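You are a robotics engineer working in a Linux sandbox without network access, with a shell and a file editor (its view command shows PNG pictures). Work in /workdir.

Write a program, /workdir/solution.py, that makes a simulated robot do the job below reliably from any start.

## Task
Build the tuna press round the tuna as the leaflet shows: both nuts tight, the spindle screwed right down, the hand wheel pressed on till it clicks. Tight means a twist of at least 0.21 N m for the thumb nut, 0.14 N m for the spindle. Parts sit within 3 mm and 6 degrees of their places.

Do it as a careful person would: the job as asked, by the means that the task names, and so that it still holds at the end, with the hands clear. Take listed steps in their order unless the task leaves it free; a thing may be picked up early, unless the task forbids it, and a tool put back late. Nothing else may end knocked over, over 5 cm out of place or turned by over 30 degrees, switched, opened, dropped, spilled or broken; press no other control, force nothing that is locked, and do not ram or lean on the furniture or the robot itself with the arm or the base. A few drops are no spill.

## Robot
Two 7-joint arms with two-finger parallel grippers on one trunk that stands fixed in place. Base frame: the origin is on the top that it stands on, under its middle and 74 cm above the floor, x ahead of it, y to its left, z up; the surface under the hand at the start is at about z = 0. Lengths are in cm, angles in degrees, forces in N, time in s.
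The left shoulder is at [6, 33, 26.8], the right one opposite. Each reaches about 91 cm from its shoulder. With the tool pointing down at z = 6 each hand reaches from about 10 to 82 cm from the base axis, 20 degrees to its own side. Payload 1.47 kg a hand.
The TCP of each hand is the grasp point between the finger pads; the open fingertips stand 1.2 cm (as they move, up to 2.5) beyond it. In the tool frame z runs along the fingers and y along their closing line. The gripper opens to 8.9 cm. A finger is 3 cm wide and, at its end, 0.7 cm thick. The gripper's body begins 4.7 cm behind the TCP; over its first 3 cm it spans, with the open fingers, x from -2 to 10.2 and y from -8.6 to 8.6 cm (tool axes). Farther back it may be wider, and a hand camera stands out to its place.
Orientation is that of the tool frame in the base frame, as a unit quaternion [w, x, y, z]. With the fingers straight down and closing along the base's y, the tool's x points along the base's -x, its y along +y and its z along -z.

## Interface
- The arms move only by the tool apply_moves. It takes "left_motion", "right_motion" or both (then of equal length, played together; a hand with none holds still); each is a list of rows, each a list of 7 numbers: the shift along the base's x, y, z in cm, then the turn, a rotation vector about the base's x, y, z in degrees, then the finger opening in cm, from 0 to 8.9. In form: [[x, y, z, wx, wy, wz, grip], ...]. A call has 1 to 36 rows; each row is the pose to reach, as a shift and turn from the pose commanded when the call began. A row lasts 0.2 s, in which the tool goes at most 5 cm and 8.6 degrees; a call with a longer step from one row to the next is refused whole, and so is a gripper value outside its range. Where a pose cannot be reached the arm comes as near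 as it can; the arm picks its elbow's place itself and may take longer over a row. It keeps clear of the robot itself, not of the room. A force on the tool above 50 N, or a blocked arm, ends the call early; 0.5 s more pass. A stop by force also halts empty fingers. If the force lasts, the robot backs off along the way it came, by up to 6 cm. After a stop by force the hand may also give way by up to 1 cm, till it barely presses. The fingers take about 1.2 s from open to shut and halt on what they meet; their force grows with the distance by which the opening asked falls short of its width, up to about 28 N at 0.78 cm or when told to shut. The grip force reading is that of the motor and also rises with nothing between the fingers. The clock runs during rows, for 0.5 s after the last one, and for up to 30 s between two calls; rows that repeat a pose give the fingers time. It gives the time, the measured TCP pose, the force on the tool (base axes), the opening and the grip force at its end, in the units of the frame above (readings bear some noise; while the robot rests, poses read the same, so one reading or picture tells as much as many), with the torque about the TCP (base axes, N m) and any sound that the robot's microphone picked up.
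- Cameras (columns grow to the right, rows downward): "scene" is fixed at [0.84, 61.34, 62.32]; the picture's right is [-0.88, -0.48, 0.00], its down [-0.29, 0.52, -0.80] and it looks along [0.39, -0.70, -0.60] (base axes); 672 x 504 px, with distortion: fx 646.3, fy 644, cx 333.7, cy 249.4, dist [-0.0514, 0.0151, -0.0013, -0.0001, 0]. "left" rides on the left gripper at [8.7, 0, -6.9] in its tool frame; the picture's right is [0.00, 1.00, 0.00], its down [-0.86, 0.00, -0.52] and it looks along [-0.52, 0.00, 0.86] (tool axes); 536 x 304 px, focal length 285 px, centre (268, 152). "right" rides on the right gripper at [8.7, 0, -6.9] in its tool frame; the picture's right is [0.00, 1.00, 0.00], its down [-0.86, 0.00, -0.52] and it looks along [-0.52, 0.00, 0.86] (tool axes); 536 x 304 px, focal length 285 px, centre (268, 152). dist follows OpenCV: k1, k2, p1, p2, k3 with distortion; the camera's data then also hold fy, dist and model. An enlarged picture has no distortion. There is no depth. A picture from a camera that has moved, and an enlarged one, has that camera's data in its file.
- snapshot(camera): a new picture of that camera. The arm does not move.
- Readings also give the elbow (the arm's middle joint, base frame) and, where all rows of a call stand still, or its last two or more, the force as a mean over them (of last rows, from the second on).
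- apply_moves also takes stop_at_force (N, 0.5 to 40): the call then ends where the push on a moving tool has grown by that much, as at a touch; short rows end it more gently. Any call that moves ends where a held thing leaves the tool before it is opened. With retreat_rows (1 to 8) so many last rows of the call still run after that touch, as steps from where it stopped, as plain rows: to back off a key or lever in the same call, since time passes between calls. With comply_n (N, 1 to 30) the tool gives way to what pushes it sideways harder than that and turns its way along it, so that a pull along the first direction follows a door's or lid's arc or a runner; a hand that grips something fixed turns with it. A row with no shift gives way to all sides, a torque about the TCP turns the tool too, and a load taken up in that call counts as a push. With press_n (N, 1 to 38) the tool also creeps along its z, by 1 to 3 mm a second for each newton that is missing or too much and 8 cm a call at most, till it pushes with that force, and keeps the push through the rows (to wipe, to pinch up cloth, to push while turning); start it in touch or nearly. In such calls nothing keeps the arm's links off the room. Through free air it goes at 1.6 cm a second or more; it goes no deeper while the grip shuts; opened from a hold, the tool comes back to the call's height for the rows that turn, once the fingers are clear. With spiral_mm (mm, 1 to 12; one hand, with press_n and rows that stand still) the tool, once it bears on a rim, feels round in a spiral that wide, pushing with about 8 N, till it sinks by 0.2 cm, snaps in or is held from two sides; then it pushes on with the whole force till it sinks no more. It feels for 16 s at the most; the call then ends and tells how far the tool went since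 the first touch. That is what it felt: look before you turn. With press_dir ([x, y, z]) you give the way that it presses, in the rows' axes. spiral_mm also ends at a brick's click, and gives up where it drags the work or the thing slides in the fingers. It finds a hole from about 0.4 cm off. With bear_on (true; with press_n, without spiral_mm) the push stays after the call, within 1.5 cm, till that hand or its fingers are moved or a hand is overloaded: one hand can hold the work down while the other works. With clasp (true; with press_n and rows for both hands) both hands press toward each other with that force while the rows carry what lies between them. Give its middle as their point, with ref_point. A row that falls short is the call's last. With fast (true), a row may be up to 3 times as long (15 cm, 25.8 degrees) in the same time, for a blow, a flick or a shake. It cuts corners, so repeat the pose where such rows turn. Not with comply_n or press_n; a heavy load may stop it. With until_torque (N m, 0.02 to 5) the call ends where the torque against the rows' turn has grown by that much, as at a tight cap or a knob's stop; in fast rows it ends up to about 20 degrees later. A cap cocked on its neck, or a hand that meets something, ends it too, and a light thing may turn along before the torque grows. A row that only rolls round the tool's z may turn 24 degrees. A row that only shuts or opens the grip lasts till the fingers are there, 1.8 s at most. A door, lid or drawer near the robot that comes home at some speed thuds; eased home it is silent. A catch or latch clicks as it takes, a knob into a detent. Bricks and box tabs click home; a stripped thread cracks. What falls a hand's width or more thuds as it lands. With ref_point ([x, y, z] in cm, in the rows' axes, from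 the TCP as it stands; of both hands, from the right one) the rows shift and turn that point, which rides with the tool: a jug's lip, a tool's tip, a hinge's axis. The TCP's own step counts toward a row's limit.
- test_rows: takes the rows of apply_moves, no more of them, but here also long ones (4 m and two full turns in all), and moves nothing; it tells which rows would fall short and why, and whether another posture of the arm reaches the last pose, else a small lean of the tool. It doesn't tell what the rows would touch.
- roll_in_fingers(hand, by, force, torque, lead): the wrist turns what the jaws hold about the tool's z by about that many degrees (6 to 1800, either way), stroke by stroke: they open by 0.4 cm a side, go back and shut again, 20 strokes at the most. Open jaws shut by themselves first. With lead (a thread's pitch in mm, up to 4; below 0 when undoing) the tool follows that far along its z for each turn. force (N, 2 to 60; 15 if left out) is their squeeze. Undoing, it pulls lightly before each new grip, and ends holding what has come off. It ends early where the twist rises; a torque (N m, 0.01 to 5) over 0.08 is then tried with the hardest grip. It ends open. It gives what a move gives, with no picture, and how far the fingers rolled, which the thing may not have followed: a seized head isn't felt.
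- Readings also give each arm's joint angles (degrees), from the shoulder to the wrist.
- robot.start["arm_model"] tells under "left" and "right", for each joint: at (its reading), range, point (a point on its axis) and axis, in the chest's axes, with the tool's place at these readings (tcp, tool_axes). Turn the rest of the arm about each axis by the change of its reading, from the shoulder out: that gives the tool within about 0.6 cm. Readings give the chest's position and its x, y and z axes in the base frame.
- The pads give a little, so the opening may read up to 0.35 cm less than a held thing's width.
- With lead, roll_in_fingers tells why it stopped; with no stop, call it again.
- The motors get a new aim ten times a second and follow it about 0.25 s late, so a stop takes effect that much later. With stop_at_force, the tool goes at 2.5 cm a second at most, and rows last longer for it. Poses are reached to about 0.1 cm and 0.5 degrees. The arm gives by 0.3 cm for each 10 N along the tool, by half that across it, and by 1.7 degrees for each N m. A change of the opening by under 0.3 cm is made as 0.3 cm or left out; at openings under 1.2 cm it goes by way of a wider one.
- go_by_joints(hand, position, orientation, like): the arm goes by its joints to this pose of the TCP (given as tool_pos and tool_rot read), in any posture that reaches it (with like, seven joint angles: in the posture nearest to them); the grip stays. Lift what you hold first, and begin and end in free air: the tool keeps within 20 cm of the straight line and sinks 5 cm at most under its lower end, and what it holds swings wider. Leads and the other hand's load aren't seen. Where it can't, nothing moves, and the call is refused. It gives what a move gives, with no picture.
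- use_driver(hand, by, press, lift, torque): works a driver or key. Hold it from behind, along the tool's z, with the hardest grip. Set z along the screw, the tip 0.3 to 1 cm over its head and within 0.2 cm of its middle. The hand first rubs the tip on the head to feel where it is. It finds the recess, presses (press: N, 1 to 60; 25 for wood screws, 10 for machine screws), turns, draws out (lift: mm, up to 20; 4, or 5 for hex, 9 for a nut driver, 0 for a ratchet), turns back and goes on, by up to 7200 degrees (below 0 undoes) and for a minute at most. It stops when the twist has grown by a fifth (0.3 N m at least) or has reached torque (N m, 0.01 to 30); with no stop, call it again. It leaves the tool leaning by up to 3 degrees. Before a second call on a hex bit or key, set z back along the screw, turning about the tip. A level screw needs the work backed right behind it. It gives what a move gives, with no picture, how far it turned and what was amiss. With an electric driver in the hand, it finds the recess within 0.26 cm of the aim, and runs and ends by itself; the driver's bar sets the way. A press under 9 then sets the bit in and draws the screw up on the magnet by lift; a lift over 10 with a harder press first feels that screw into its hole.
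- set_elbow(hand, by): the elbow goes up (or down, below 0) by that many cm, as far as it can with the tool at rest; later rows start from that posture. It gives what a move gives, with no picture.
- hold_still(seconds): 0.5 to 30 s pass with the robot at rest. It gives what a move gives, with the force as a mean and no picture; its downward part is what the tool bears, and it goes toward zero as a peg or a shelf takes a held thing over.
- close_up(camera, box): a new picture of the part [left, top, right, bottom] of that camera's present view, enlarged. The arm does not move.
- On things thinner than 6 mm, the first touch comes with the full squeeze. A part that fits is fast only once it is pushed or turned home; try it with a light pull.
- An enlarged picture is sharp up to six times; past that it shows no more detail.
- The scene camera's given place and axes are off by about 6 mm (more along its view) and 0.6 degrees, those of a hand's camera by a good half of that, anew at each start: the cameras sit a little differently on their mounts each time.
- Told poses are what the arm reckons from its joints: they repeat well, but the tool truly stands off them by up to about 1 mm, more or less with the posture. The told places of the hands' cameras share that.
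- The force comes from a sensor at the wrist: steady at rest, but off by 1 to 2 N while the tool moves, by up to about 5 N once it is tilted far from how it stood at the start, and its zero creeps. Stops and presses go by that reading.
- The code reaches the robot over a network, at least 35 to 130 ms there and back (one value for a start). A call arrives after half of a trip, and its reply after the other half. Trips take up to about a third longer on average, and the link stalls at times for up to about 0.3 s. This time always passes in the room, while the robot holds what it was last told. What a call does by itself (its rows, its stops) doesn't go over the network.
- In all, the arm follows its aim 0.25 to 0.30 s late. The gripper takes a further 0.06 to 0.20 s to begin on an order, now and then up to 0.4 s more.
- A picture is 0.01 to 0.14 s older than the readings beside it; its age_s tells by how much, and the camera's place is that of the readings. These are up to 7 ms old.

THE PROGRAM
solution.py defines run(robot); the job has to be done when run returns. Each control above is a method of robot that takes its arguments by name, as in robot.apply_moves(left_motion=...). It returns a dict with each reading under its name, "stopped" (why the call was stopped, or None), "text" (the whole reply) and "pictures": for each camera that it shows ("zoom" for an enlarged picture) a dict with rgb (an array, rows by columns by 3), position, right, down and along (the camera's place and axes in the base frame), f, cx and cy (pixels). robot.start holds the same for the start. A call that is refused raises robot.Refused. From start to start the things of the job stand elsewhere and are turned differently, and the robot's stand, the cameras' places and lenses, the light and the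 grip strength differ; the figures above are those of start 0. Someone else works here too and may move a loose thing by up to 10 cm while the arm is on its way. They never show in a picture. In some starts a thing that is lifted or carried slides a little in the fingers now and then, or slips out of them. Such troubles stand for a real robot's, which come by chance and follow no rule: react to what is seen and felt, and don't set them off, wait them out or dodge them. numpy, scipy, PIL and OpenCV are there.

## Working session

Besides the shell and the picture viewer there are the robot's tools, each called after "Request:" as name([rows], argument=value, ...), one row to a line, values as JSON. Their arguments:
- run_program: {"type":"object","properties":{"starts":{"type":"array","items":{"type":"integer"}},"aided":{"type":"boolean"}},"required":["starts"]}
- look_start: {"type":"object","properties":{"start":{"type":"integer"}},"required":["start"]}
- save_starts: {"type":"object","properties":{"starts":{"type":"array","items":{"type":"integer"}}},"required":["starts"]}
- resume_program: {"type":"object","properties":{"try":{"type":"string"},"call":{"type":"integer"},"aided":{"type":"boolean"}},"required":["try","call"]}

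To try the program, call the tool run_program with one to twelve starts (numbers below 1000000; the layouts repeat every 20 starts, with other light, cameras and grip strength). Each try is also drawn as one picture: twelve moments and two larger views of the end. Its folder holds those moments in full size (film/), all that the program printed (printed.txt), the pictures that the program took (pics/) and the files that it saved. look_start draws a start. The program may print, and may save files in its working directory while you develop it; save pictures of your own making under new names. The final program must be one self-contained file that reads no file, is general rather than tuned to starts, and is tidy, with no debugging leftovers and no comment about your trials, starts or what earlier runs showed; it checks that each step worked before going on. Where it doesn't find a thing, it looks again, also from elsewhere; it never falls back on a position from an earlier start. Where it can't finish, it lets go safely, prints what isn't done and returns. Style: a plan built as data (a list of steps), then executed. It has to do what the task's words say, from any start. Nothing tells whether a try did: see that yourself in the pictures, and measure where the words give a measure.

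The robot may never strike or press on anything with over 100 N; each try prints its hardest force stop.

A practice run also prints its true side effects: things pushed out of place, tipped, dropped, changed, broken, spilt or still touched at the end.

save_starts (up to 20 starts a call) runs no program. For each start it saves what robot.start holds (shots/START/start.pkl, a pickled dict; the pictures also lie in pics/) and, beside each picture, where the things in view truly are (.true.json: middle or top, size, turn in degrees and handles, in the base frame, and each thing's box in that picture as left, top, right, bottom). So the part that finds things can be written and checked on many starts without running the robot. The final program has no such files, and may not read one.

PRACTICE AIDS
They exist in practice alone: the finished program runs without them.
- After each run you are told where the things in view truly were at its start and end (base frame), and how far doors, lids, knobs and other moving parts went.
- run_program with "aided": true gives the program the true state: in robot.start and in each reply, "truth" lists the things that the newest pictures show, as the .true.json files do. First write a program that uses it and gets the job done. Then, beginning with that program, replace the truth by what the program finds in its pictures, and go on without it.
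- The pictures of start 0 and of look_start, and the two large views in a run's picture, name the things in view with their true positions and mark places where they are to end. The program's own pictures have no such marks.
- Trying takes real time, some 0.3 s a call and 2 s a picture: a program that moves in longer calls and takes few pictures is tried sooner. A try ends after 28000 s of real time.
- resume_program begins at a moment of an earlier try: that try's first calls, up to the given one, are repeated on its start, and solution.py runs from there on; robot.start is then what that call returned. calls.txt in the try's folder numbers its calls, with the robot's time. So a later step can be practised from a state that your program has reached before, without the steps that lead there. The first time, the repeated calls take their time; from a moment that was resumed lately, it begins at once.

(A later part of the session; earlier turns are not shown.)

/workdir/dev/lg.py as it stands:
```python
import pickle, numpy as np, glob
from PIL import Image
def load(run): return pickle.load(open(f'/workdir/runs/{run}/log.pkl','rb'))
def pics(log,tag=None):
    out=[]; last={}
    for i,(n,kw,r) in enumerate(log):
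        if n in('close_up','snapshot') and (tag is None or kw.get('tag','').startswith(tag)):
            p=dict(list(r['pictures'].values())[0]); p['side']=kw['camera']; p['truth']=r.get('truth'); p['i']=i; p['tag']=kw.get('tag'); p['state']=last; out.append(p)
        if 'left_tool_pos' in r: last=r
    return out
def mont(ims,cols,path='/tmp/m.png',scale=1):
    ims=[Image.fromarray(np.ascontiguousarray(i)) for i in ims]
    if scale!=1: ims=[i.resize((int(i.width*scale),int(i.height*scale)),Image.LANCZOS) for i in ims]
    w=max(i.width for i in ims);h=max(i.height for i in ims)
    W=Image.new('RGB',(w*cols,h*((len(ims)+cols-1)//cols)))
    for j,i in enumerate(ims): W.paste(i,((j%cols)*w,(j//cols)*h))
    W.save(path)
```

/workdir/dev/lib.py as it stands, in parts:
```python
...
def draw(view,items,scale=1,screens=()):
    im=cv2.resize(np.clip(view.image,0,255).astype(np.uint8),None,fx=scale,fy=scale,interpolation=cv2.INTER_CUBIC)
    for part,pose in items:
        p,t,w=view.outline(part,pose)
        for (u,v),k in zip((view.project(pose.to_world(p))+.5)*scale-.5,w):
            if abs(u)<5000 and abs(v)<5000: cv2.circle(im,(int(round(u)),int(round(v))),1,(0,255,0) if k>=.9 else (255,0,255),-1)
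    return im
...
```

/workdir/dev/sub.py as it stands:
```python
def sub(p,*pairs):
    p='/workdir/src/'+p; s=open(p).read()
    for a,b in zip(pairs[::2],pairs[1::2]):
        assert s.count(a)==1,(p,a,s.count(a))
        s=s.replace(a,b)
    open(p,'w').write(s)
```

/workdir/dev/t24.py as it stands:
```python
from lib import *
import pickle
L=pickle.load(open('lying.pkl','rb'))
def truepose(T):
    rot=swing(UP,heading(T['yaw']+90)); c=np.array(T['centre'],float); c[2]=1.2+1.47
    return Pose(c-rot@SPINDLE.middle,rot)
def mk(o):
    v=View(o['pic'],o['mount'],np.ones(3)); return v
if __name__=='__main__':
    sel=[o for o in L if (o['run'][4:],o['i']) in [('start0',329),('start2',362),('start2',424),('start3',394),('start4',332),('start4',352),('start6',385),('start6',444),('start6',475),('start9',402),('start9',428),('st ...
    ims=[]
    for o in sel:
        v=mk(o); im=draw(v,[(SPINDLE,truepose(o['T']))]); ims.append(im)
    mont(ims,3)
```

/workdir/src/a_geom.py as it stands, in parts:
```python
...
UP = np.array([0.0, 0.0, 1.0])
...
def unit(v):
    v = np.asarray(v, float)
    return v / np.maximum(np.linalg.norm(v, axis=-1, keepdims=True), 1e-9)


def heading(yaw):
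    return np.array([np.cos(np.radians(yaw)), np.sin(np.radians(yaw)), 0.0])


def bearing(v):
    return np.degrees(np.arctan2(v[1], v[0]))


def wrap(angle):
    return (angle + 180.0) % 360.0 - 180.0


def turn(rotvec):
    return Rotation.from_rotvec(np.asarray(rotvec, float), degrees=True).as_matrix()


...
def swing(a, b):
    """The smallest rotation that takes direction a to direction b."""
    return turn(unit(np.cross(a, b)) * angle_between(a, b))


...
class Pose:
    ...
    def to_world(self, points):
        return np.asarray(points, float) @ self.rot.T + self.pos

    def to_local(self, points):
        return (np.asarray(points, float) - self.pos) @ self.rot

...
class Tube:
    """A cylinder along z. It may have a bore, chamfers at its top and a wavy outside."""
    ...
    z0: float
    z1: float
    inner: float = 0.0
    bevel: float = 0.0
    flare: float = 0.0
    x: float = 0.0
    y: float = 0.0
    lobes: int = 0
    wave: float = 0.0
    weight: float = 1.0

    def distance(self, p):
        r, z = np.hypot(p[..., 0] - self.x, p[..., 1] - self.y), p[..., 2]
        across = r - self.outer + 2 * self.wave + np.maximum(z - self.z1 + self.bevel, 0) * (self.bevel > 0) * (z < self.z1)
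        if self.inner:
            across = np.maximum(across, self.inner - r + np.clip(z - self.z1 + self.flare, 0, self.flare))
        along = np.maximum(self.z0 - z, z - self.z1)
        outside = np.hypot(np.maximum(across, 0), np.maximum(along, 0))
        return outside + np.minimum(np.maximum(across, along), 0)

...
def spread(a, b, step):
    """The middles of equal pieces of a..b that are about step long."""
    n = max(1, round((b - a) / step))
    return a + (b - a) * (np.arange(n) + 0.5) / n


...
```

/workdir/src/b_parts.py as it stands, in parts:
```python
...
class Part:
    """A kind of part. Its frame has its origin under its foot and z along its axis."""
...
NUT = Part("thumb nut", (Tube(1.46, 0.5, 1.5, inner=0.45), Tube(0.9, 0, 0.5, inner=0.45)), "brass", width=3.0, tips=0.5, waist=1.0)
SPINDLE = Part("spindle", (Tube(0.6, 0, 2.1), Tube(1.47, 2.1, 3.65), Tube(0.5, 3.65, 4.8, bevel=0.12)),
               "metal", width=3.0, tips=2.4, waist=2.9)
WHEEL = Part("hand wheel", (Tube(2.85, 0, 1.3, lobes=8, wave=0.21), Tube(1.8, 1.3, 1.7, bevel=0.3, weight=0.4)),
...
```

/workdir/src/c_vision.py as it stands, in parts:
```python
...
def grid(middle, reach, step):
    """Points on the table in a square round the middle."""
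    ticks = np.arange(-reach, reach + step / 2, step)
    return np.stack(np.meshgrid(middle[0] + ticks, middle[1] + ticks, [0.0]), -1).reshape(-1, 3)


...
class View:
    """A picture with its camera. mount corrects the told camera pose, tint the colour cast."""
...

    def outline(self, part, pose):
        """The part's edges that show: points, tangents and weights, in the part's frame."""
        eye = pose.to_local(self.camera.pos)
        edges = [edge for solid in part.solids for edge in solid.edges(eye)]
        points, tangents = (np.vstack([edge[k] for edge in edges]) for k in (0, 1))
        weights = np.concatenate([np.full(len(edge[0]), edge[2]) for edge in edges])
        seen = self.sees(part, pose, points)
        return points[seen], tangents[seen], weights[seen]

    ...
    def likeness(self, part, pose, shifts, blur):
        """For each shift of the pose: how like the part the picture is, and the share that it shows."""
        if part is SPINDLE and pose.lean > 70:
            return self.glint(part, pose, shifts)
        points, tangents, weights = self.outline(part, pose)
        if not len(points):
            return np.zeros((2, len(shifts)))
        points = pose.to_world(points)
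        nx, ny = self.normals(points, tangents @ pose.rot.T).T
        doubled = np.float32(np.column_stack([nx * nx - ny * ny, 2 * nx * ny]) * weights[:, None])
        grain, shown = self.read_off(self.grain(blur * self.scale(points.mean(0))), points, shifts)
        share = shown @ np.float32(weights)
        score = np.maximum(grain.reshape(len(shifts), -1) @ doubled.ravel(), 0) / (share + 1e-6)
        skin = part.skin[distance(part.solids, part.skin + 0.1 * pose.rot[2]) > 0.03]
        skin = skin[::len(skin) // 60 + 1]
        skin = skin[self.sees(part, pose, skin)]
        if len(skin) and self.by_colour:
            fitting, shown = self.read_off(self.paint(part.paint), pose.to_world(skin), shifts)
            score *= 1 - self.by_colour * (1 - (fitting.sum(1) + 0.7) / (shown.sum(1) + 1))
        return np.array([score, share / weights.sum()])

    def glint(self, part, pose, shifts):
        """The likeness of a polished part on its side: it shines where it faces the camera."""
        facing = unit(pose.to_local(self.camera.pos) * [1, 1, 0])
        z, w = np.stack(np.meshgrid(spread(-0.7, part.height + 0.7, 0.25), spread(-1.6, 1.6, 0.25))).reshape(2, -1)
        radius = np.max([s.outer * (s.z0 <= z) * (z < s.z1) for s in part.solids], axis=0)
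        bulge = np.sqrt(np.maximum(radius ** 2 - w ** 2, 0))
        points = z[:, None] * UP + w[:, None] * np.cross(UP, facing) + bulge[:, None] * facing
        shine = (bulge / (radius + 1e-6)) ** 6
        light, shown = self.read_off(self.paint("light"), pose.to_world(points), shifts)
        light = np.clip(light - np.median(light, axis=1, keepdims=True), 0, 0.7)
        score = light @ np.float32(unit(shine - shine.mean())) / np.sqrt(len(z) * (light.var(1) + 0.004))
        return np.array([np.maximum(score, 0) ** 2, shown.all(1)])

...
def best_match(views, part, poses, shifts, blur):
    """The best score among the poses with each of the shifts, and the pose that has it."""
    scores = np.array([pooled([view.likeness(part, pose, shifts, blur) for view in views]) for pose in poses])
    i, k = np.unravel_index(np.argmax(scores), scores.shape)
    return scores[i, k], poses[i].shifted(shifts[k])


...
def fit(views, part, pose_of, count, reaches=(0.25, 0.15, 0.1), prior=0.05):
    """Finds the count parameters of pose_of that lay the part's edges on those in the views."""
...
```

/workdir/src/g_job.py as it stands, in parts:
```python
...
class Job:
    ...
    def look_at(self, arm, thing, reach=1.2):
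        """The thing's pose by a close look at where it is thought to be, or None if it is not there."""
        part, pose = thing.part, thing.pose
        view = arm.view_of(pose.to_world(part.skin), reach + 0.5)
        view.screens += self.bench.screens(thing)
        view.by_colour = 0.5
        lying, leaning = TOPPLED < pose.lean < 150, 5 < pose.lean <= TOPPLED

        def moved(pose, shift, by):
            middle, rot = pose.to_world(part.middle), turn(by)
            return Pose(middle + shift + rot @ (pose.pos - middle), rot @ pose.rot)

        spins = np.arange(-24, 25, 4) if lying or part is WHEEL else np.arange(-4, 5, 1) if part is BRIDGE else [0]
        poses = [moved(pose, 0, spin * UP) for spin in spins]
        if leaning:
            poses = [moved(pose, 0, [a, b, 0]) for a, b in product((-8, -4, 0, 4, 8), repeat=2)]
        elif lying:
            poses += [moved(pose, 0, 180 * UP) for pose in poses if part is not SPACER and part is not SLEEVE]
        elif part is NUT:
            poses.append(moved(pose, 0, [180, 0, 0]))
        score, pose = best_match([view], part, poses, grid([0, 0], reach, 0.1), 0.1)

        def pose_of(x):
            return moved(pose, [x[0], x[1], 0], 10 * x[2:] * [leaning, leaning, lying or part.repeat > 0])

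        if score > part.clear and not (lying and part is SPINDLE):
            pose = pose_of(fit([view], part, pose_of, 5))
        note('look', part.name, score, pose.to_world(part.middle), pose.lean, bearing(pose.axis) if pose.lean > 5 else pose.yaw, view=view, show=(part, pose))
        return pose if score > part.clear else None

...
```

View /tmp/m.png

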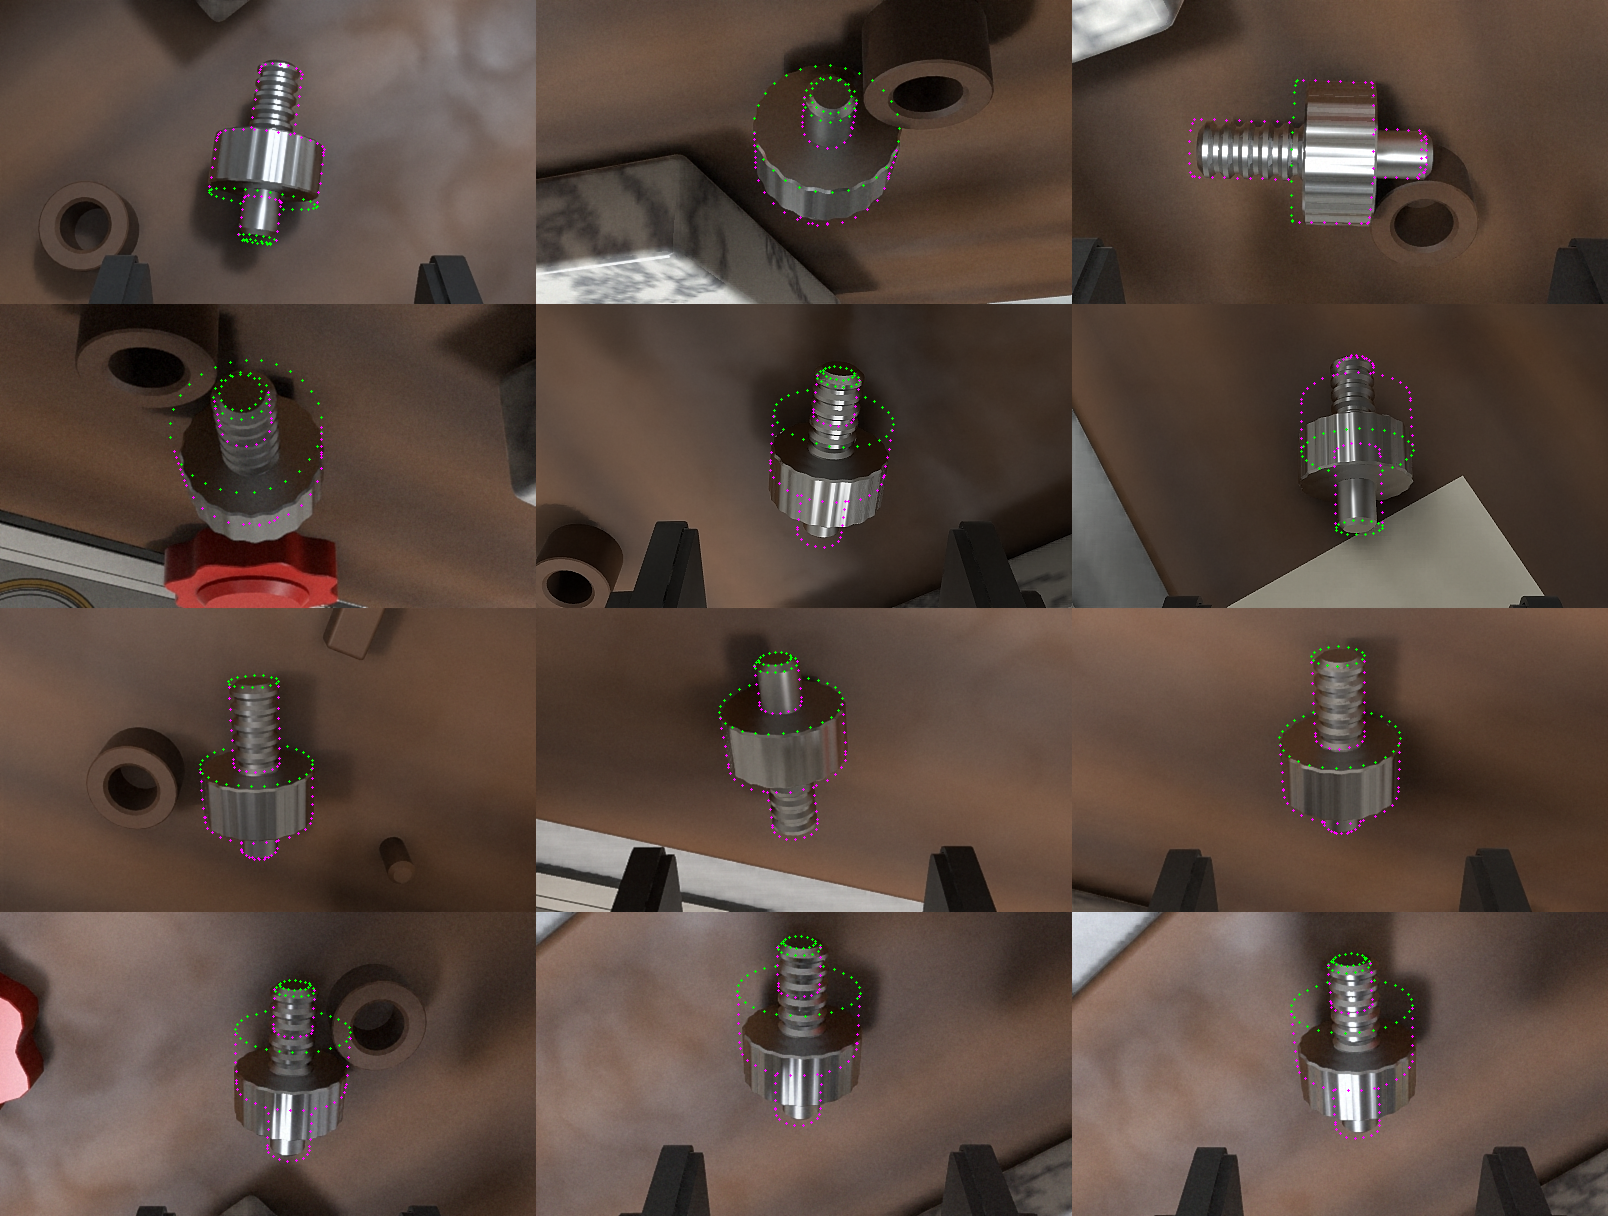

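```bash
cd /workdir/dev; cat > t25.py <<'EOF'
from t24 import *
import sys
W=float(sys.argv[1]) if len(sys.argv)>1 else 0.5
@dataclass(frozen=True)
class Ribbed(Tube):
    around: bool=False
    def edges(self, eye):
        yield from super().edges(eye)
        a=np.radians(bearing(eye)+spread(-50,50,17/self.outer)); 
        z,a=np.stack(np.meshgrid(spread(self.z0+.15,self.z1-.15,0.3),a)).reshape(2,-1)
        out=np.column_stack([np.cos(a),np.sin(a),0*a])
        yield self.outer*out+z[:,None]*UP, np.cross(UP,out) if self.around else UP+0*out, W
S2=Part("spindle",(Ribbed(0.6,0,2.1,around=True),Ribbed(1.47,2.1,3.65),Ribbed(0.5,3.65,4.8,bevel=.12)),"metal",width=3)
ims=[];rng=np.random.default_rng(0)
for o in L:
    if o['seen'][0]<.22: continue
    v=mk(o); v.by_colour=0.5
    tp=truepose(o['T']); c=tp.to_world(SPINDLE.middle)
    c0=c+np.r_[rng.uniform(-.5,.5,2),0]; y0=o['T']['yaw']+90+rng.uniform(-10,10)
    res=[]
    for flip in(0,180):
        poses=[Pose(c0-(r:=swing(UP,heading(y0+flip+s)))@S2.middle,r) for s in np.arange(-24,25,4)]
        res.append(best_match([v],S2,poses,grid([0,0],1.2,.1),.1))
    res.sort(key=lambda x:-x[0]); sc,p=res[0]
    def moved(pose, shift, by):
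        middle, rot = pose.to_world(S2.middle), turn(by)
        return Pose(middle + shift + rot @ (pose.pos - middle), rot @ pose.rot)
    po=lambda x:moved(p,[x[0],x[1],0],10*x[2]*UP)
    q=po(fit([v],SPINDLE,po,3))
    def err(p):
        e=p.to_world(S2.middle)-c; return f"{e@p.axis:5.2f} {e@np.cross(UP,p.axis):5.2f} {wrap(2*(bearing(p.axis)-o['T']['yaw']-90))/2:5.1f}"
    print(o['run'][4:],o['i'],f"{o['pic']['along'][2]:.2f} sc {sc:.2f} flip {res[1][0]:.2f} ax {bearing(p.axis):6.1f} |",err(p),'|',err(q))
    ims.append(draw(v,[(SPINDLE,q)]))
mont(ims[::3],4,scale=.7)
EOF
OMP_NUM_THREADS=1 python t25.py 0.7
```

```text
start0 329 -0.98 sc 0.32 flip 0.28 ax  -45.2 | -0.16 -0.21   2.8 | -0.20 -0.09   1.9
start0 329 -0.98 sc 0.32 flip 0.27 ax  -43.7 | -0.14 -0.26   4.3 | -0.20 -0.27   3.6
start2 362 -0.41 sc 0.34 flip 0.22 ax  -21.1 |  0.12 -0.03   0.9 |  0.11 -0.00   0.0
start2 393 -0.40 sc 0.34 flip 0.22 ax  -19.9 |  0.06 -0.07   2.1 |  0.12  0.01  -0.3
start2 424 -0.86 sc 0.30 flip 0.27 ax  -25.4 |  0.13  0.10  -3.4 |  0.25  0.02  -0.6
start2 430 -0.41 sc 0.34 flip 0.24 ax  -21.2 |  0.08 -0.01   0.8 |  0.09 -0.04   0.7
start2 461 -0.86 sc 0.31 flip 0.30 ax  -19.4 |  0.10 -0.58   2.6 |  0.09 -0.62   0.7
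start2 467 -0.41 sc 0.35 flip 0.21 ax  -19.1 |  0.16 -0.08   2.9 |  0.09  0.01  -0.3
start2 498 -0.86 sc 0.30 flip 0.28 ax  -24.1 |  0.11  0.03  -2.1 |  0.22 -0.02  -0.6
start2 504 -0.41 sc 0.36 flip 0.23 ax  -19.0 |  0.11 -0.08   3.0 |  0.11  0.00  -0.3
start3 387 -0.40 sc 0.26 flip 0.19 ax   43.7 | -0.23  0.07   0.7 | -0.12  0.07  -0.7
start3 394 -0.40 sc 0.31 flip 0.22 ax   43.2 |  0.32  0.01   0.2 |  0.17  0.03  -0.1
start3 401 -0.41 sc 0.32 flip 0.19 ax   39.7 | -0.24  0.05  -3.3 | -0.16  0.03  -0.1
start3 432 -0.40 sc 0.26 flip 0.18 ax   39.4 | -0.21  0.13  -3.6 | -0.11  0.07  -0.2
start3 439 -0.40 sc 0.32 flip 0.24 ax   44.8 |  0.31  0.03   1.8 |  0.20  0.05   0.1
start3 446 -0.40 sc 0.25 flip 0.17 ax   37.5 | -0.15  0.15  -5.5 | -0.10  0.05  -0.1
start3 453 -0.40 sc 0.30 flip 0.23 ax   44.7 |  0.29  0.04   1.7 |  0.20  0.03   0.0
start3 460 -0.41 sc 0.30 flip 0.20 ax   38.2 | -0.22  0.14  -4.8 | -0.15  0.04  -0.0
start3 492 -0.41 sc 0.29 flip 0.23 ax   42.0 |  0.20  0.02  -1.0 |  0.20  0.03   0.0
start3 499 -0.41 sc 0.32 flip 0.20 ax   42.0 | -0.26  0.01  -1.0 | -0.13  0.01   0.4
start3 531 -0.40 sc 0.31 flip 0.24 ax   42.8 |  0.28  0.01  -0.2 |  0.18  0.04  -0.1
start3 538 -0.40 sc 0.28 flip 0.19 ax   38.4 | -0.31  0.12  -4.6 | -0.15  0.04   0.0
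start4 332 -0.86 sc 0.35 flip 0.30 ax   56.3 | -0.19 -0.00   1.3 | -0.04 -0.00  -0.0
start4 352 -0.95 sc 0.30 flip 0.26 ax   61.5 |  0.03  0.01   0.5 | -0.02 -0.08   1.3
start6 385 -0.86 sc 0.24 flip 0.22 ax -159.0 |  0.07  0.02  -0.0 |  0.08  0.02   0.7
start6 406 -0.40 sc 0.38 flip 0.24 ax -161.1 | -0.13  0.02  -2.1 | -0.09 -0.01  -0.3
start6 437 -0.40 sc 0.37 flip 0.24 ax -161.8 | -0.13  0.08  -2.8 | -0.11  0.02  -0.2
start6 444 -0.86 sc 0.34 flip 0.24 ax -157.3 | -0.01 -0.03   1.7 | -0.01 -0.03  -0.5
start6 475 -0.86 sc 0.31 flip 0.24 ax -158.8 |  0.10  0.03   0.2 |  0.08  0.00  -1.1
start6 507 -0.40 sc 0.37 flip 0.22 ax -162.4 | -0.23  0.06  -3.4 | -0.10  0.01  -0.6
start6 514 -0.85 sc 0.33 flip 0.19 ax -156.7 | -0.05 -0.05   2.3 | -0.04  0.01  -0.5
start6 545 -0.86 sc 0.31 flip 0.22 ax -157.9 |  0.04  0.00   1.1 |  0.06  0.01  -0.9
start7 354 -0.40 sc 0.32 flip 0.21 ax    6.8 | -0.04  0.08  -0.2 | -0.02  0.08   0.5
start9 402 -0.85 sc 0.36 flip 0.30 ax  137.6 | -0.03 -0.00  -1.4 |  0.08 -0.01  -0.5
start9 422 -0.40 sc 0.34 flip 0.21 ax  138.3 | -0.04  0.20  -4.7 | -0.02  0.04   0.1
start9 428 -0.85 sc 0.41 flip 0.33 ax  139.6 |  0.01  0.08  -3.4 |  0.08  0.11  -0.7
start9 459 -0.40 sc 0.34 flip 0.18 ax  141.3 |  0.00  0.09  -1.7 | -0.06  0.07  -0.0
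start9 490 -0.40 sc 0.35 flip 0.21 ax  141.3 | -0.07  0.05  -1.7 | -0.05  0.04   0.2
start9 521 -0.85 sc 0.32 flip 0.29 ax  143.6 | -0.02  0.10   0.6 |  0.09  0.09  -0.4
start9 527 -0.40 sc 0.35 flip 0.21 ax  138.3 | -0.08  0.14  -4.7 | -0.02  0.04   0.1
start9 558 -0.86 sc 0.32 flip 0.27 ax  140.3 | -0.00  0.09  -2.7 |  0.10  0.08  -0.4
start9 564 -0.40 sc 0.34 flip 0.20 ax  137.8 | -0.07  0.13  -5.2 | -0.03  0.04  -0.0
```

```bash
cd /workdir/dev; cat > t25.py <<'EOF'
from t24 import *
import sys
W,G,B=map(float,sys.argv[1:4])
@dataclass(frozen=True)
class Ribbed(Tube):
    around: bool=False
    def edges(self, eye):
        yield from super().edges(eye)
        a=np.radians(bearing(eye)+spread(-50,50,17/self.outer)); 
        z,a=np.stack(np.meshgrid(spread(self.z0+.15,self.z1-.15,0.3),a)).reshape(2,-1)
        out=np.column_stack([np.cos(a),np.sin(a),0*a])
        yield self.outer*out+z[:,None]*UP, np.cross(UP,out) if self.around else UP+0*out, W*(2 if self.around else 1)
S2=Part("spindle",(Ribbed(0.6,0,2.1,around=True),Ribbed(1.47,2.1,3.65),Ribbed(0.5,3.65,4.8,bevel=.12)),"metal",width=3)
lk=View.likeness
def both(self,part,pose,shifts,blur):
    r=lk(self,part,pose,shifts,blur)
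    if G:
        side=1-unit(pose.to_local(self.camera.pos)-part.middle)[2]**2
        r[0]+=G*side**2*self.glint(part,pose,shifts)[0]
    return r
View.likeness=both
ims=[];rng=np.random.default_rng(0);R=[]
for o in L:
    if o['seen'][0]<.22: continue
    v=mk(o); v.by_colour=0.5
    tp=truepose(o['T']); c=tp.to_world(SPINDLE.middle)
    c0=c+np.r_[rng.uniform(-.5,.5,2),0]; y0=o['T']['yaw']+90+rng.uniform(-10,10)
    res=[]
    for flip in(0,180):
        poses=[Pose(c0-(r:=swing(UP,heading(y0+flip+s)))@S2.middle,r) for s in np.arange(-24,25,4)]
        res.append(best_match([v],S2,poses,grid([0,0],1.2,.1),B))
    res.sort(key=lambda x:-x[0]); sc,p=res[0]
    def moved(pose, shift, by):
        middle, rot = pose.to_world(S2.middle), turn(by)
        return Pose(middle + shift + rot @ (pose.pos - middle), rot @ pose.rot)
    po=lambda x:moved(p,[x[0],x[1],0],10*x[2]*UP)
    q=po(fit([v],SPINDLE,po,3))
    def err(p):
        e=p.to_world(S2.middle)-c; return [e@p.axis,e@np.cross(UP,p.axis),wrap(2*(bearing(p.axis)-o['T']['yaw']-90))/2]
    ax={'0':-48,'2':-22,'3':43,'4':58,'6':-159,'7':7,'9':140}[o['run'][-1]]
    R.append([o['pic']['along'][2],sc,res[1][0]/sc,abs(wrap(bearing(p.axis)-ax))>90,*err(p),*err(q)])
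R=np.array(R)
for nm,s in(('endon',R[:,0]>-.6),('steep',R[:,0]<-.6)):
    print(sys.argv[1:],nm,'min sc',R[s,1].min().round(2),'worst flip ratio',R[s,2].max().round(2),'flips',R[s,3].sum(),'max err',np.abs(R[s,4:]).max(0),'rms',np.sqrt((R[s,4:]**2).mean(0)))
EOF
export OMP_NUM_THREADS=1; (python t25.py 0.7 0 0.1; python t25.py 0.7 0.5 0.1;  python t25.py 0.7 0 0.05 )& (python t25.py 1.5 0 0.05; python t25.py 0.7 0.5 0.05; python t25.py 0.4 0.3 0.07); wait
```

```text
['1.5', '0', '0.05'] endon min sc 0.28 worst flip ratio 0.61 flips 0.0 max err [0.31 0.14 5.17 0.2  0.08 0.68] rms [0.14 0.07 2.03 0.12 0.04 0.29]
['1.5', '0', '0.05'] steep min sc 0.24 worst flip ratio 0.89 flips 0.0 max err [0.17 0.54 4.22 0.24 0.6  2.56] rms [0.09 0.17 2.   0.11 0.16 0.97]
['0.7', '0', '0.1'] endon min sc 0.25 worst flip ratio 0.93 flips 0.0 max err [0.32 0.2  5.54 0.2  0.08 0.7 ] rms [0.19 0.09 2.98 0.12 0.04 0.3 ]
['0.7', '0', '0.1'] steep min sc 0.2 worst flip ratio 0.99 flips 4.0 max err [1.04 0.93 8.59 1.06 0.88 3.59] rms [0.49 0.4  3.92 0.51 0.38 1.69]
['0.7', '0.5', '0.05'] endon min sc 0.32 worst flip ratio 0.63 flips 0.0 max err [0.31 0.11 3.32 0.2  0.08 0.68] rms [0.14 0.06 1.53 0.12 0.04 0.3 ]
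['0.7', '0.5', '0.05'] steep min sc 0.35 worst flip ratio 0.89 flips 0.0 max err [0.24 0.23 4.22 0.25 0.1  2.56] rms [0.11 0.09 1.9  0.12 0.05 0.89]
['0.7', '0.5', '0.1'] endon min sc 0.26 worst flip ratio 0.92 flips 0.0 max err [0.32 0.2  5.54 0.2  0.08 0.7 ] rms [0.19 0.09 2.98 0.12 0.04 0.3 ]
['0.7', '0.5', '0.1'] steep min sc 0.31 worst flip ratio 0.99 flips 1.0 max err [1.06 0.15 3.41 1.06 0.1  1.48] rms [0.29 0.07 1.75 0.29 0.05 0.76]
['0.7', '0', '0.05'] endon min sc 0.32 worst flip ratio 0.63 flips 0.0 max err [0.31 0.11 3.32 0.2  0.08 0.68] rms [0.14 0.06 1.53 0.12 0.04 0.3 ]
['0.7', '0', '0.05'] steep min sc 0.25 worst flip ratio 0.89 flips 0.0 max err [0.21 0.15 4.22 0.25 0.1  2.56] rms [0.11 0.09 2.04 0.12 0.05 1.01]
['0.4', '0.3', '0.07'] endon min sc 0.32 worst flip ratio 0.72 flips 0.0 max err [0.31 0.15 5.54 0.2  0.08 0.68] rms [0.17 0.06 2.17 0.13 0.04 0.29]
['0.4', '0.3', '0.07'] steep min sc 0.34 worst flip ratio 0.94 flips 0.0 max err [0.24 0.13 3.41 0.25 0.1  1.48] rms [0.12 0.06 1.85 0.13 0.05 0.7 ]
```

```bash
cd /workdir/dev; python - <<'EOF'
from sub import sub
sub('a_geom.py','''    wave: float = 0.0
    weight: float = 1.0

    def distance''','''    wave: float = 0.0
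    weight: float = 1.0

    def distance''')
sub('a_geom.py','''@dataclass(frozen=True)
class Box:''','''@dataclass(frozen=True)
class Polished(Tube):
    """A shiny cylinder. It shows by its stripes: flutes and reflections along it, or a thread round it."""
    threaded: bool = False

    def stripes(self, eye):
        angles = np.radians(bearing(eye) + spread(-50, 50, 17 / self.outer))
        z, a = np.stack(np.meshgrid(spread(self.z0 + 0.15, self.z1 - 0.15, 0.3), angles)).reshape(2, -1)
        out = np.column_stack([np.cos(a), np.sin(a), 0 * a])
        yield self.outer * out + z[:, None] * UP, np.cross(UP, out) if self.threaded else UP + 0 * out, 0.7 + 0.7 * self.threaded


@dataclass(frozen=True)
class Box:''')
sub('b_parts.py','''(Tube(0.6, 0, 2.1), Tube(1.47, 2.1, 3.65), Tube(0.5, 3.65, 4.8, bevel=0.12)),
               "metal", width=3.0, tips=2.4, waist=2.9)''','''(Polished(0.6, 0, 2.1, threaded=True), Polished(1.47, 2.1, 3.65), Polished(0.5, 3.65, 4.8, bevel=0.12)),
               "metal", width=3.0, tips=2.4, waist=2.9, clear=0.25)''')
sub('c_vision.py','''    def outline(self, part, pose):
        """The part's edges that show: points, tangents and weights, in the part's frame."""
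        eye = pose.to_local(self.camera.pos)
        edges = [edge for solid in part.solids for edge in solid.edges(eye)]
''','''    def outline(self, part, pose, striped=False):
        """The part's edges that show: points, tangents and weights, in the part's frame."""
        eye = pose.to_local(self.camera.pos)
        edges = [edge for solid in part.solids for edge in solid.edges(eye)]
        edges += [stripe for solid in part.solids if striped for stripe in solid.stripes(eye)]
''','''        if part is SPINDLE and pose.lean > 70:
            return self.glint(part, pose, shifts)
        points, tangents, weights = self.outline(part, pose)
''','''        polished = isinstance(part.solids[0], Polished) and pose.lean > 45
        points, tangents, weights = self.outline(part, pose, polished)
''','''        return np.array([score, share / weights.sum()])
''','''        if polished:
            score += 0.5 * self.glint(part, pose, shifts)
        return np.array([score, share / weights.sum()])
''','''        """The likeness of a polished part on its side: it shines where it faces the camera."""
        facing = unit(pose.to_local(self.camera.pos) * [1, 1, 0])
''','''        """How well a polished part, seen from its side, shines where it faces the camera."""
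        eye = unit(pose.to_local(self.camera.pos) - part.middle)
        facing = unit(eye * [1, 1, 0])
''','''        return np.array([np.maximum(score, 0) ** 2, shown.all(1)])''','''        return (np.maximum(score, 0) * (1 - eye[2] ** 2)) ** 2 * shown.all(1)''')
sub('g_job.py','''grid([0, 0], reach, 0.1), 0.1)

        def pose_of''','''grid([0, 0], reach, 0.1), 0.05 if lying and part is SPINDLE else 0.1)

        def pose_of''','''if score > part.clear and not (lying and part is SPINDLE):''','''if score > part.clear:''')
EOF
cat t6.py; export OMP_NUM_THREADS=1; (timeout 560 python t6.py 0 > /tmp/o0.txt &  timeout 560 python t6.py 1 > /tmp/o1.txt; wait); cat /tmp/o0.txt /tmp/o1.txt | cut -c1-220
```

```text
from lib import *
import time,sys
out={}; B=pickle.load(open('bear.pkl','rb'))
for s in range(int(sys.argv[1]),20,2):
    b,vs,T,_=scene(s); t0=time.time(); b.place_leaflet(vs)
    lf=[t['centre'] for t in T if 'leaflet' in t['name']][0]; out.setdefault('leaflet',[]).append(str((b.leaflet.pos[1]-lf[1]).round(1)))
    inv={v:k for k,v in NAMES.items()}
    for part in (BRIDGE,DISH,BLOCK,TUNA,SLEEVE,PLUNGER,WHEEL,NUT,NUT,SPACER,SPACER,SPINDLE):
        th=Thing(part); sc,th.pose=b.sighting(th,vs); b.things.append(th)
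        if th.pose is None: out.setdefault(part.name,[]).append(f'NONE{s}'); continue
        t=min([t for t in T if t['name']==inv[part]],key=lambda t:np.linalg.norm(t['centre']-th.middle)); e=np.linalg.norm(t['centre']-th.middle)
        bad=e>.6 or abs(th.pose.lean-t['tilt'])>10 or (t['tilt']==90 and abs(wrap(bearing(th.pose.axis)-B[s]))>20)
        out.setdefault(part.name,[]).append(f"{int(100*sc)}"+(f"!{s}:{e:.1f}" if bad else ''))
    out.setdefault('t',[]).append(f'{time.time()-t0:.0f}')
    for part in (SPACER,SPINDLE):
        sc,p=b.sighting(Thing(part),vs); out.setdefault('false '+part.name,[]).append(str(int(100*sc))+(str(b.press.to_local(p.pos).round().astype(int)) if sc>.3 else ''))
for n,a in out.items(): print(n,' '.join(a))
leaflet 0.1 -0.2 0.2 0.1 -0.5 0.0 0.0 0.0 0.0 -0.3
bridge 68 63 69 70 62 67 68 71 70 68
drip dish 74 75 78 72 66 79 73 73 75 69
drain block 39 44 48 69 54!8:0.7 59 70 44 48 46
tuna 61 58 69 51 56 65 43 55 59 57
sleeve 79 60 74 60 72 71 81 68 79 78
plunger 73 79 71 68 56 69 63 71 78 66
hand wheel 71 61 77 69 73 72 74 72 71 67
thumb nut 78 56 56 55 58 52 68 60 76 43 71 56 75 65 68 62!14:0.2 68 61 69 64
spacer 94 78 55 55 64 57 85 52 56 50 63 58 53 32 63 56 60 52 68 60
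spindle 26!0:31.2 33 31!4:0.9 37!6:0.9 76 32!10:1.0 32 35 44!16:28.4 33!18:0.9
t 28 28 25 26 25 24 25 25 27 26
false spacer 24 21 18 20 15 24 23 38[ 8 -6  1] 30[ 8 -5  1] 24
false spindle 26 33[ 9 16  3] 22 25 30[ 9 22  3] 31[ 9 18  3] 28 28 34[-10  -2   0] 26
leaflet -0.2 -0.2 0.2 0.4 0.0 0.0 0.0 0.0 0.0 -0.0
bridge 73 73 66 64 64 68 68 60 72 66
drip dish 78 74 74 70 71 68 76 72 78 71
drain block 36 36 45 60 41 70 52 48 72 49
tuna 63 56 60 63 65 65 55 67 57 61
sleeve 60 49!3:0.7 73 54 79 80 68 66 78 81
plunger 70 68 67 71 70 73 71 68 68 65
hand wheel 67 54 68 56 59 76 76 72 71 79
thumb nut 69 56 62 57 72 58 54 48 59 47 67 58 66 62 79 64 77 73 66 56
spacer 61 57 58 51 56 51 64 59 73 58 58 52 72 62 60 42 61 58 45 40
spindle 74 37!3:23.0 68 37!7:0.9 30 37!11:33.2 32!13:32.4 33 39 33!19:27.4
t 27 29 27 26 24 25 25 25 27 25
false spacer 21 22 20 18 17 27 18 19 21 16
false spindle 31[-9 -2  1] 30[-20  -7   1] 35[25 54  1] 28 28 27 26 26 27 28
```

```bash
cd /workdir/dev; grep -n -E "leant|hardest" ../runs/018_start4/dbg.txt | head -3 | cut -c1-250; sed -n '132,150p' ../runs/018_start4/dbg.txt | cut -c1-200
```

```text
138: 468   !! apply_moves ['the right forearm leant on something, up to 151 N', 'hardest press of base, trunk or arm so far: 148 N', 'stopped in row 1 (right hand): the arm was blocked (forearm on something outside); the commanded pose is now the mea
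140: 469   !! apply_moves ['hardest press of base, trunk or arm so far: 148 N']
141: 470   !! apply_moves ['hardest press of base, trunk or arm so far: 148 N']
 439 still there hand wheel 0.73
 439 spot spindle 0.24 [46.74 -6.02 1.47] 90.00
 443 TROUBLE the left hand finds no free way
 465 still there hand wheel 0.74
 465 spot spindle 0.47 [20.74 -7.27 5.67] 90.00
 465 fetch spindle right tilt 42 width 3.00 yaw 100.00 to [9.00 -17.00 1.20]
 468   !! apply_moves ['the right forearm leant on something, up to 151 N', 'hardest press of base, trunk or arm so far: 148 N', 'stopped in row 1 (right hand): the arm was blocked (forearm on somethi
 468 TROUBLE the right hand was stopped: stopped in row 1 (right hand): the arm was blocked (forearm on something outside); the commanded pose is now the measured one
 469   !! apply_moves ['hardest press of base, trunk or arm so far: 148 N']
 470   !! apply_moves ['hardest press of base, trunk or arm so far: 148 N']
 471   !! go_by_joints ['hardest press of base, trunk or arm so far: 148 N']
 472   !! go_by_joints ['hardest press of base, trunk or arm so far: 148 N']
 473   !! hold_still ['hardest press of base, trunk or arm so far: 148 N']
 475   !! go_by_joints ['hardest press of base, trunk or arm so far: 148 N']
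 476   !! hold_still ['hardest press of base, trunk or arm so far: 148 N']
 478   !! go_by_joints ['hardest press of base, trunk or arm so far: 148 N']
 479   !! hold_still ['hardest press of base, trunk or arm so far: 148 N']
 481   !! go_by_joints ['hardest press of base, trunk or arm so far: 148 N']
 482   !! hold_still ['hardest press of base, trunk or arm so far: 148 N']
```

```bash
cd /workdir/dev; python - <<'EOF'
from sub import sub
sub('c_vision.py','''        points, tangents, weights = self.outline(part, pose, polished)
''','''        if polished and blur > 0.12:
            return self.glint(part, pose, shifts)
        points, tangents, weights = self.outline(part, pose, polished)
''','''            score += 0.5 * self.glint(part, pose, shifts)
''','''            score += 0.5 * self.glint(part, pose, shifts)[0]
''','''        """How well a polished part, seen from its side, shines where it faces the camera."""''','''        """A likeness that needs no sharp edges: a polished part on its side shines where it faces the camera."""''',
'''        return (np.maximum(score, 0) * (1 - eye[2] ** 2)) ** 2 * shown.all(1)''','''        return np.array([np.maximum(score, 0) ** 2 * min(1.25 * (1 - eye[2] ** 2), 1) ** 2, shown.all(1)])''')
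EOF
python - <<'EOF'
import sys; sys.path.insert(0,'/workdir/dev')
from lib import *
l=load('018_start4')
for i in range(463,470):
    n,kw,r=l[i]
    if 'right_tool_pos' in r: print(i,n,r['right_tool_pos'],r['right_joint angles'],r['right_elbow'],kw.get('position'),(kw.get('right_motion') or [[0]])[-1][:6] and np.round((kw.get('right_motion') or [[0]])[-1],1))
print(l[0][2]['arm_model']['right']['range'])
# J3 drift stats
import glob,os
for d in sorted(glob.glob('/workdir/runs/018*')):
    l=load(os.path.basename(d)); prev={}
    for i,(n,kw,r) in enumerate(l):
        for sd in('left','right'):
            if sd+'_joint angles' in r:
                J=np.array(r[sd+'_joint angles'])
                if sd in prev and i>8 and abs(J[2])-abs(prev[sd][2])>12: print(d[-7:],i,n[:5],sd,prev[sd].round(),J.round(),np.round(kw.get(sd+'_motion',[[0]])[-1],0),r[sd+'_elbow'])
                prev[sd]=J
EOF
```

```text
463 go_by_joints [34.09, -28.21, 34.44] [28.1, -32.2, -1.5, 127.9, -19.3, 93.9, 117.2] [-3.79, -38.41, 54.4] [34.07728548524739, -28.35222038846242, 34.44049389612519] [0]
464 hold_still [34.09, -28.22, 34.44] [28.1, -32.2, -1.5, 127.9, -19.3, 93.9, 117.2] [-3.79, -38.41, 54.4] None [0]
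466 apply_moves [34.11, -28.35, 34.43] [28.1, -32.3, -1.6, 127.9, -19.4, 93.9, 117.1] [-3.79, -38.41, 54.4] None [0.  0.  0.  0.  0.  0.  4.6]
467 go_by_joints [21.82, -13.5, 20.16] [17.0, -61.0, -1.3, 173.8, 44.2, 68.7, -101.0] [-15.99, -39.91, 45.61] [21.834272794527507, -13.490658567150305, 20.130738214061832] [0]
468 apply_moves [22.15, -13.8, 20.03] [30.9, -62.8, -15.4, 175.0, 31.2, 60.5, -90.9] [-13.7, -46.39, 44.69] None [ 0.   0.  -7.3  0.   0.   0.   4.6]
469 apply_moves [22.14, -13.81, 20.02] [30.9, -62.8, -15.4, 175.0, 31.1, 60.5, -90.8] [-13.6, -46.4, 44.7] None [0.  0.  0.  0.  0.  0.  4.6]
[[-175.0, 175.0], [-116.0, 118.0], [-175.0, 175.0], [-3.0, 181.0], [-175.0, 175.0], [-95.0, 178.0], [-175.0, 175.0]]
_start0 287 roll_ right [ 52.  -8.   1. 133.   0.  55. -82.] [ 28.  -8.  24. 132.   4.  55.  95.] [0] [5.68, -30.7, 56.51]
_start0 316 roll_ left [ 61.  17.   2. 102.  -0.  60. -72.] [ 40.  19.  26. 102.  -9.  61. -66.] [0] [15.38, 22.19, 52.92]
_start0 370 roll_ right [ 42. -20.   3. 143.   1.  58.  89.] [ 22. -21.  23. 143.   9.  57.  83.] [0] [-0.4, -33.4, 55.9]
start14 310 roll_ right [ 59.   4.   7. 120.  -1.  56. -69.] [ 47.   4.  19. 120.  -1.  56. 111.] [0] [9.6, -26.71, 55.72]
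_start2 142 go_by right [-12.  -7.  -5.  90.  -1.  98. -17.] [ 26.   1.  21.  97. -15.  98. 136.] [0] [9.9, -29.1, 56.12]
_start2 320 roll_ right [ 52.   0.   4. 124.   0.  56. -79.] [ 37.   0.  19. 125.   0.  55. 101.] [0] [9.01, -28.5, 56.1]
_start2 349 roll_ left [ 56.   9.   4. 113.  -0.  58. -74.] [ 37.  11.  25. 113.  -6.  58. -71.] [0] [12.81, 25.18, 54.69]
_start2 350 roll_ left [ 37.  11.  25. 113.  -6.  58. -71.] [ 17.  15.  47. 112. -13.  59. -66.] [0] [15.29, 26.19, 54.2]
_start2 380 go_by right [-17.  -7.  -0.  90.   0.  97. -18.] [ 21.   1.  26.  97. -15.  98. 136.] [0] [9.91, -29.1, 56.08]
_start2 411 go_by right [-16.  -7.  -1.  90.  -0.  97. -18.] [ 27.   0.  20.  97. -15.  98. 137.] [0] [9.82, -29.07, 56.1]
_start2 448 go_by right [-17.  -7.  -0.  90.   0.  97. -18.] [ 24.   0.  23.  97. -14.  98. 136.] [0] [9.79, -29.11, 56.09]
_start2 485 go_by right [-17.  -7.  -1.  90.  -0.  98. -18.] [ 21.   0.  25.  97. -14.  98. 136.] [0] [9.8, -29.09, 56.09]
_start2 522 go_by right [-16.  -7.  -2.  90.  -0.  97. -17.] [ 23.   0.  23.  97. -14.  98. 136.] [0] [9.8, -29.1, 56.1]
_start3 324 roll_ left [ 53. -22.   2. 146.   1.  56.  99.] [ 86. -24. -30. 145. -14.  57. -69.] [0] [7.99, 41.08, 55.4]
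_start3 374 roll_ left [ 51.   5.  15. 118.  -2.  57. -68.] [ 37.   6.  29. 118.  -4.  57. -67.] [0] [10.71, 26.2, 55.4]
_start4 292 roll_ left [ 47. -30.   2. 152.   1.  58.  93.] [ 79. -34. -28. 152. -18.  60. -71.] [0] [6.0, 45.68, 53.69]
_start4 320 roll_ left [ 67.  -3.  -4. 128.  -0.  55. -72.] [ 44.  -3.  19. 128.   1.  55. -73.] [0] [7.42, 29.2, 56.31]
_start4 468 apply right [  17.  -61.   -1.  174.   44.   69. -101.] [ 31. -63. -15. 175.  31.  60. -91.] [ 0.  0. -7.  0.  0.  0.  5.] [-13.7, -46.39, 44.69]
_start4 515 go_by right [-12. -19.  -0. 101.  -0.  98. -12.] [ 41.   2.  14.  94. -12. 101. 145.] [0] [9.8, -27.9, 55.91]
_start6 325 roll_ right [ 59.  -5.   3. 130.   0.  55. -73.] [ 36.  -5.  26. 130.   2.  55. 106.] [0] [6.5, -29.8, 56.4]
_start6 373 roll_ right [ 48. -32.   0. 154.  -0.  59. -87.] [ 14. -37.  32. 153.  22.  62.  74.] [0] [-8.5, -33.71, 52.81]
_start7 292 roll_ right [ 50.  -7.   2. 132.   0.  55.  97.] [ 30.  -7.  22. 132.   3.  55.  95.] [0] [5.9, -30.71, 56.49]
_start7 341 roll_ left [ 61.  18.   3. 102.  -1.  61. -72.] [ 40.  20.  26. 102.  -9.  61. -66.] [0] [15.51, 21.99, 52.8]
_start7 392 roll_ right [ 44. -20.   1. 143.   0.  58. -90.] [ 10. -23.  33. 143.  14.  58.  78.] [0] [-1.8, -31.5, 55.5]
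_start9 342 roll_ right [ 50.  -8.   3. 133.   0.  55. -82.] [ 27.  -8.  25. 132.   4.  55.  95.] [0] [5.61, -30.7, 56.5]
_start9 390 roll_ right [  34.  -31.    0.  153.    0.   58. -101.] [  5. -34.  28. 152.  18.  60.  64.] [0] [-6.6, -31.59, 53.7]
```

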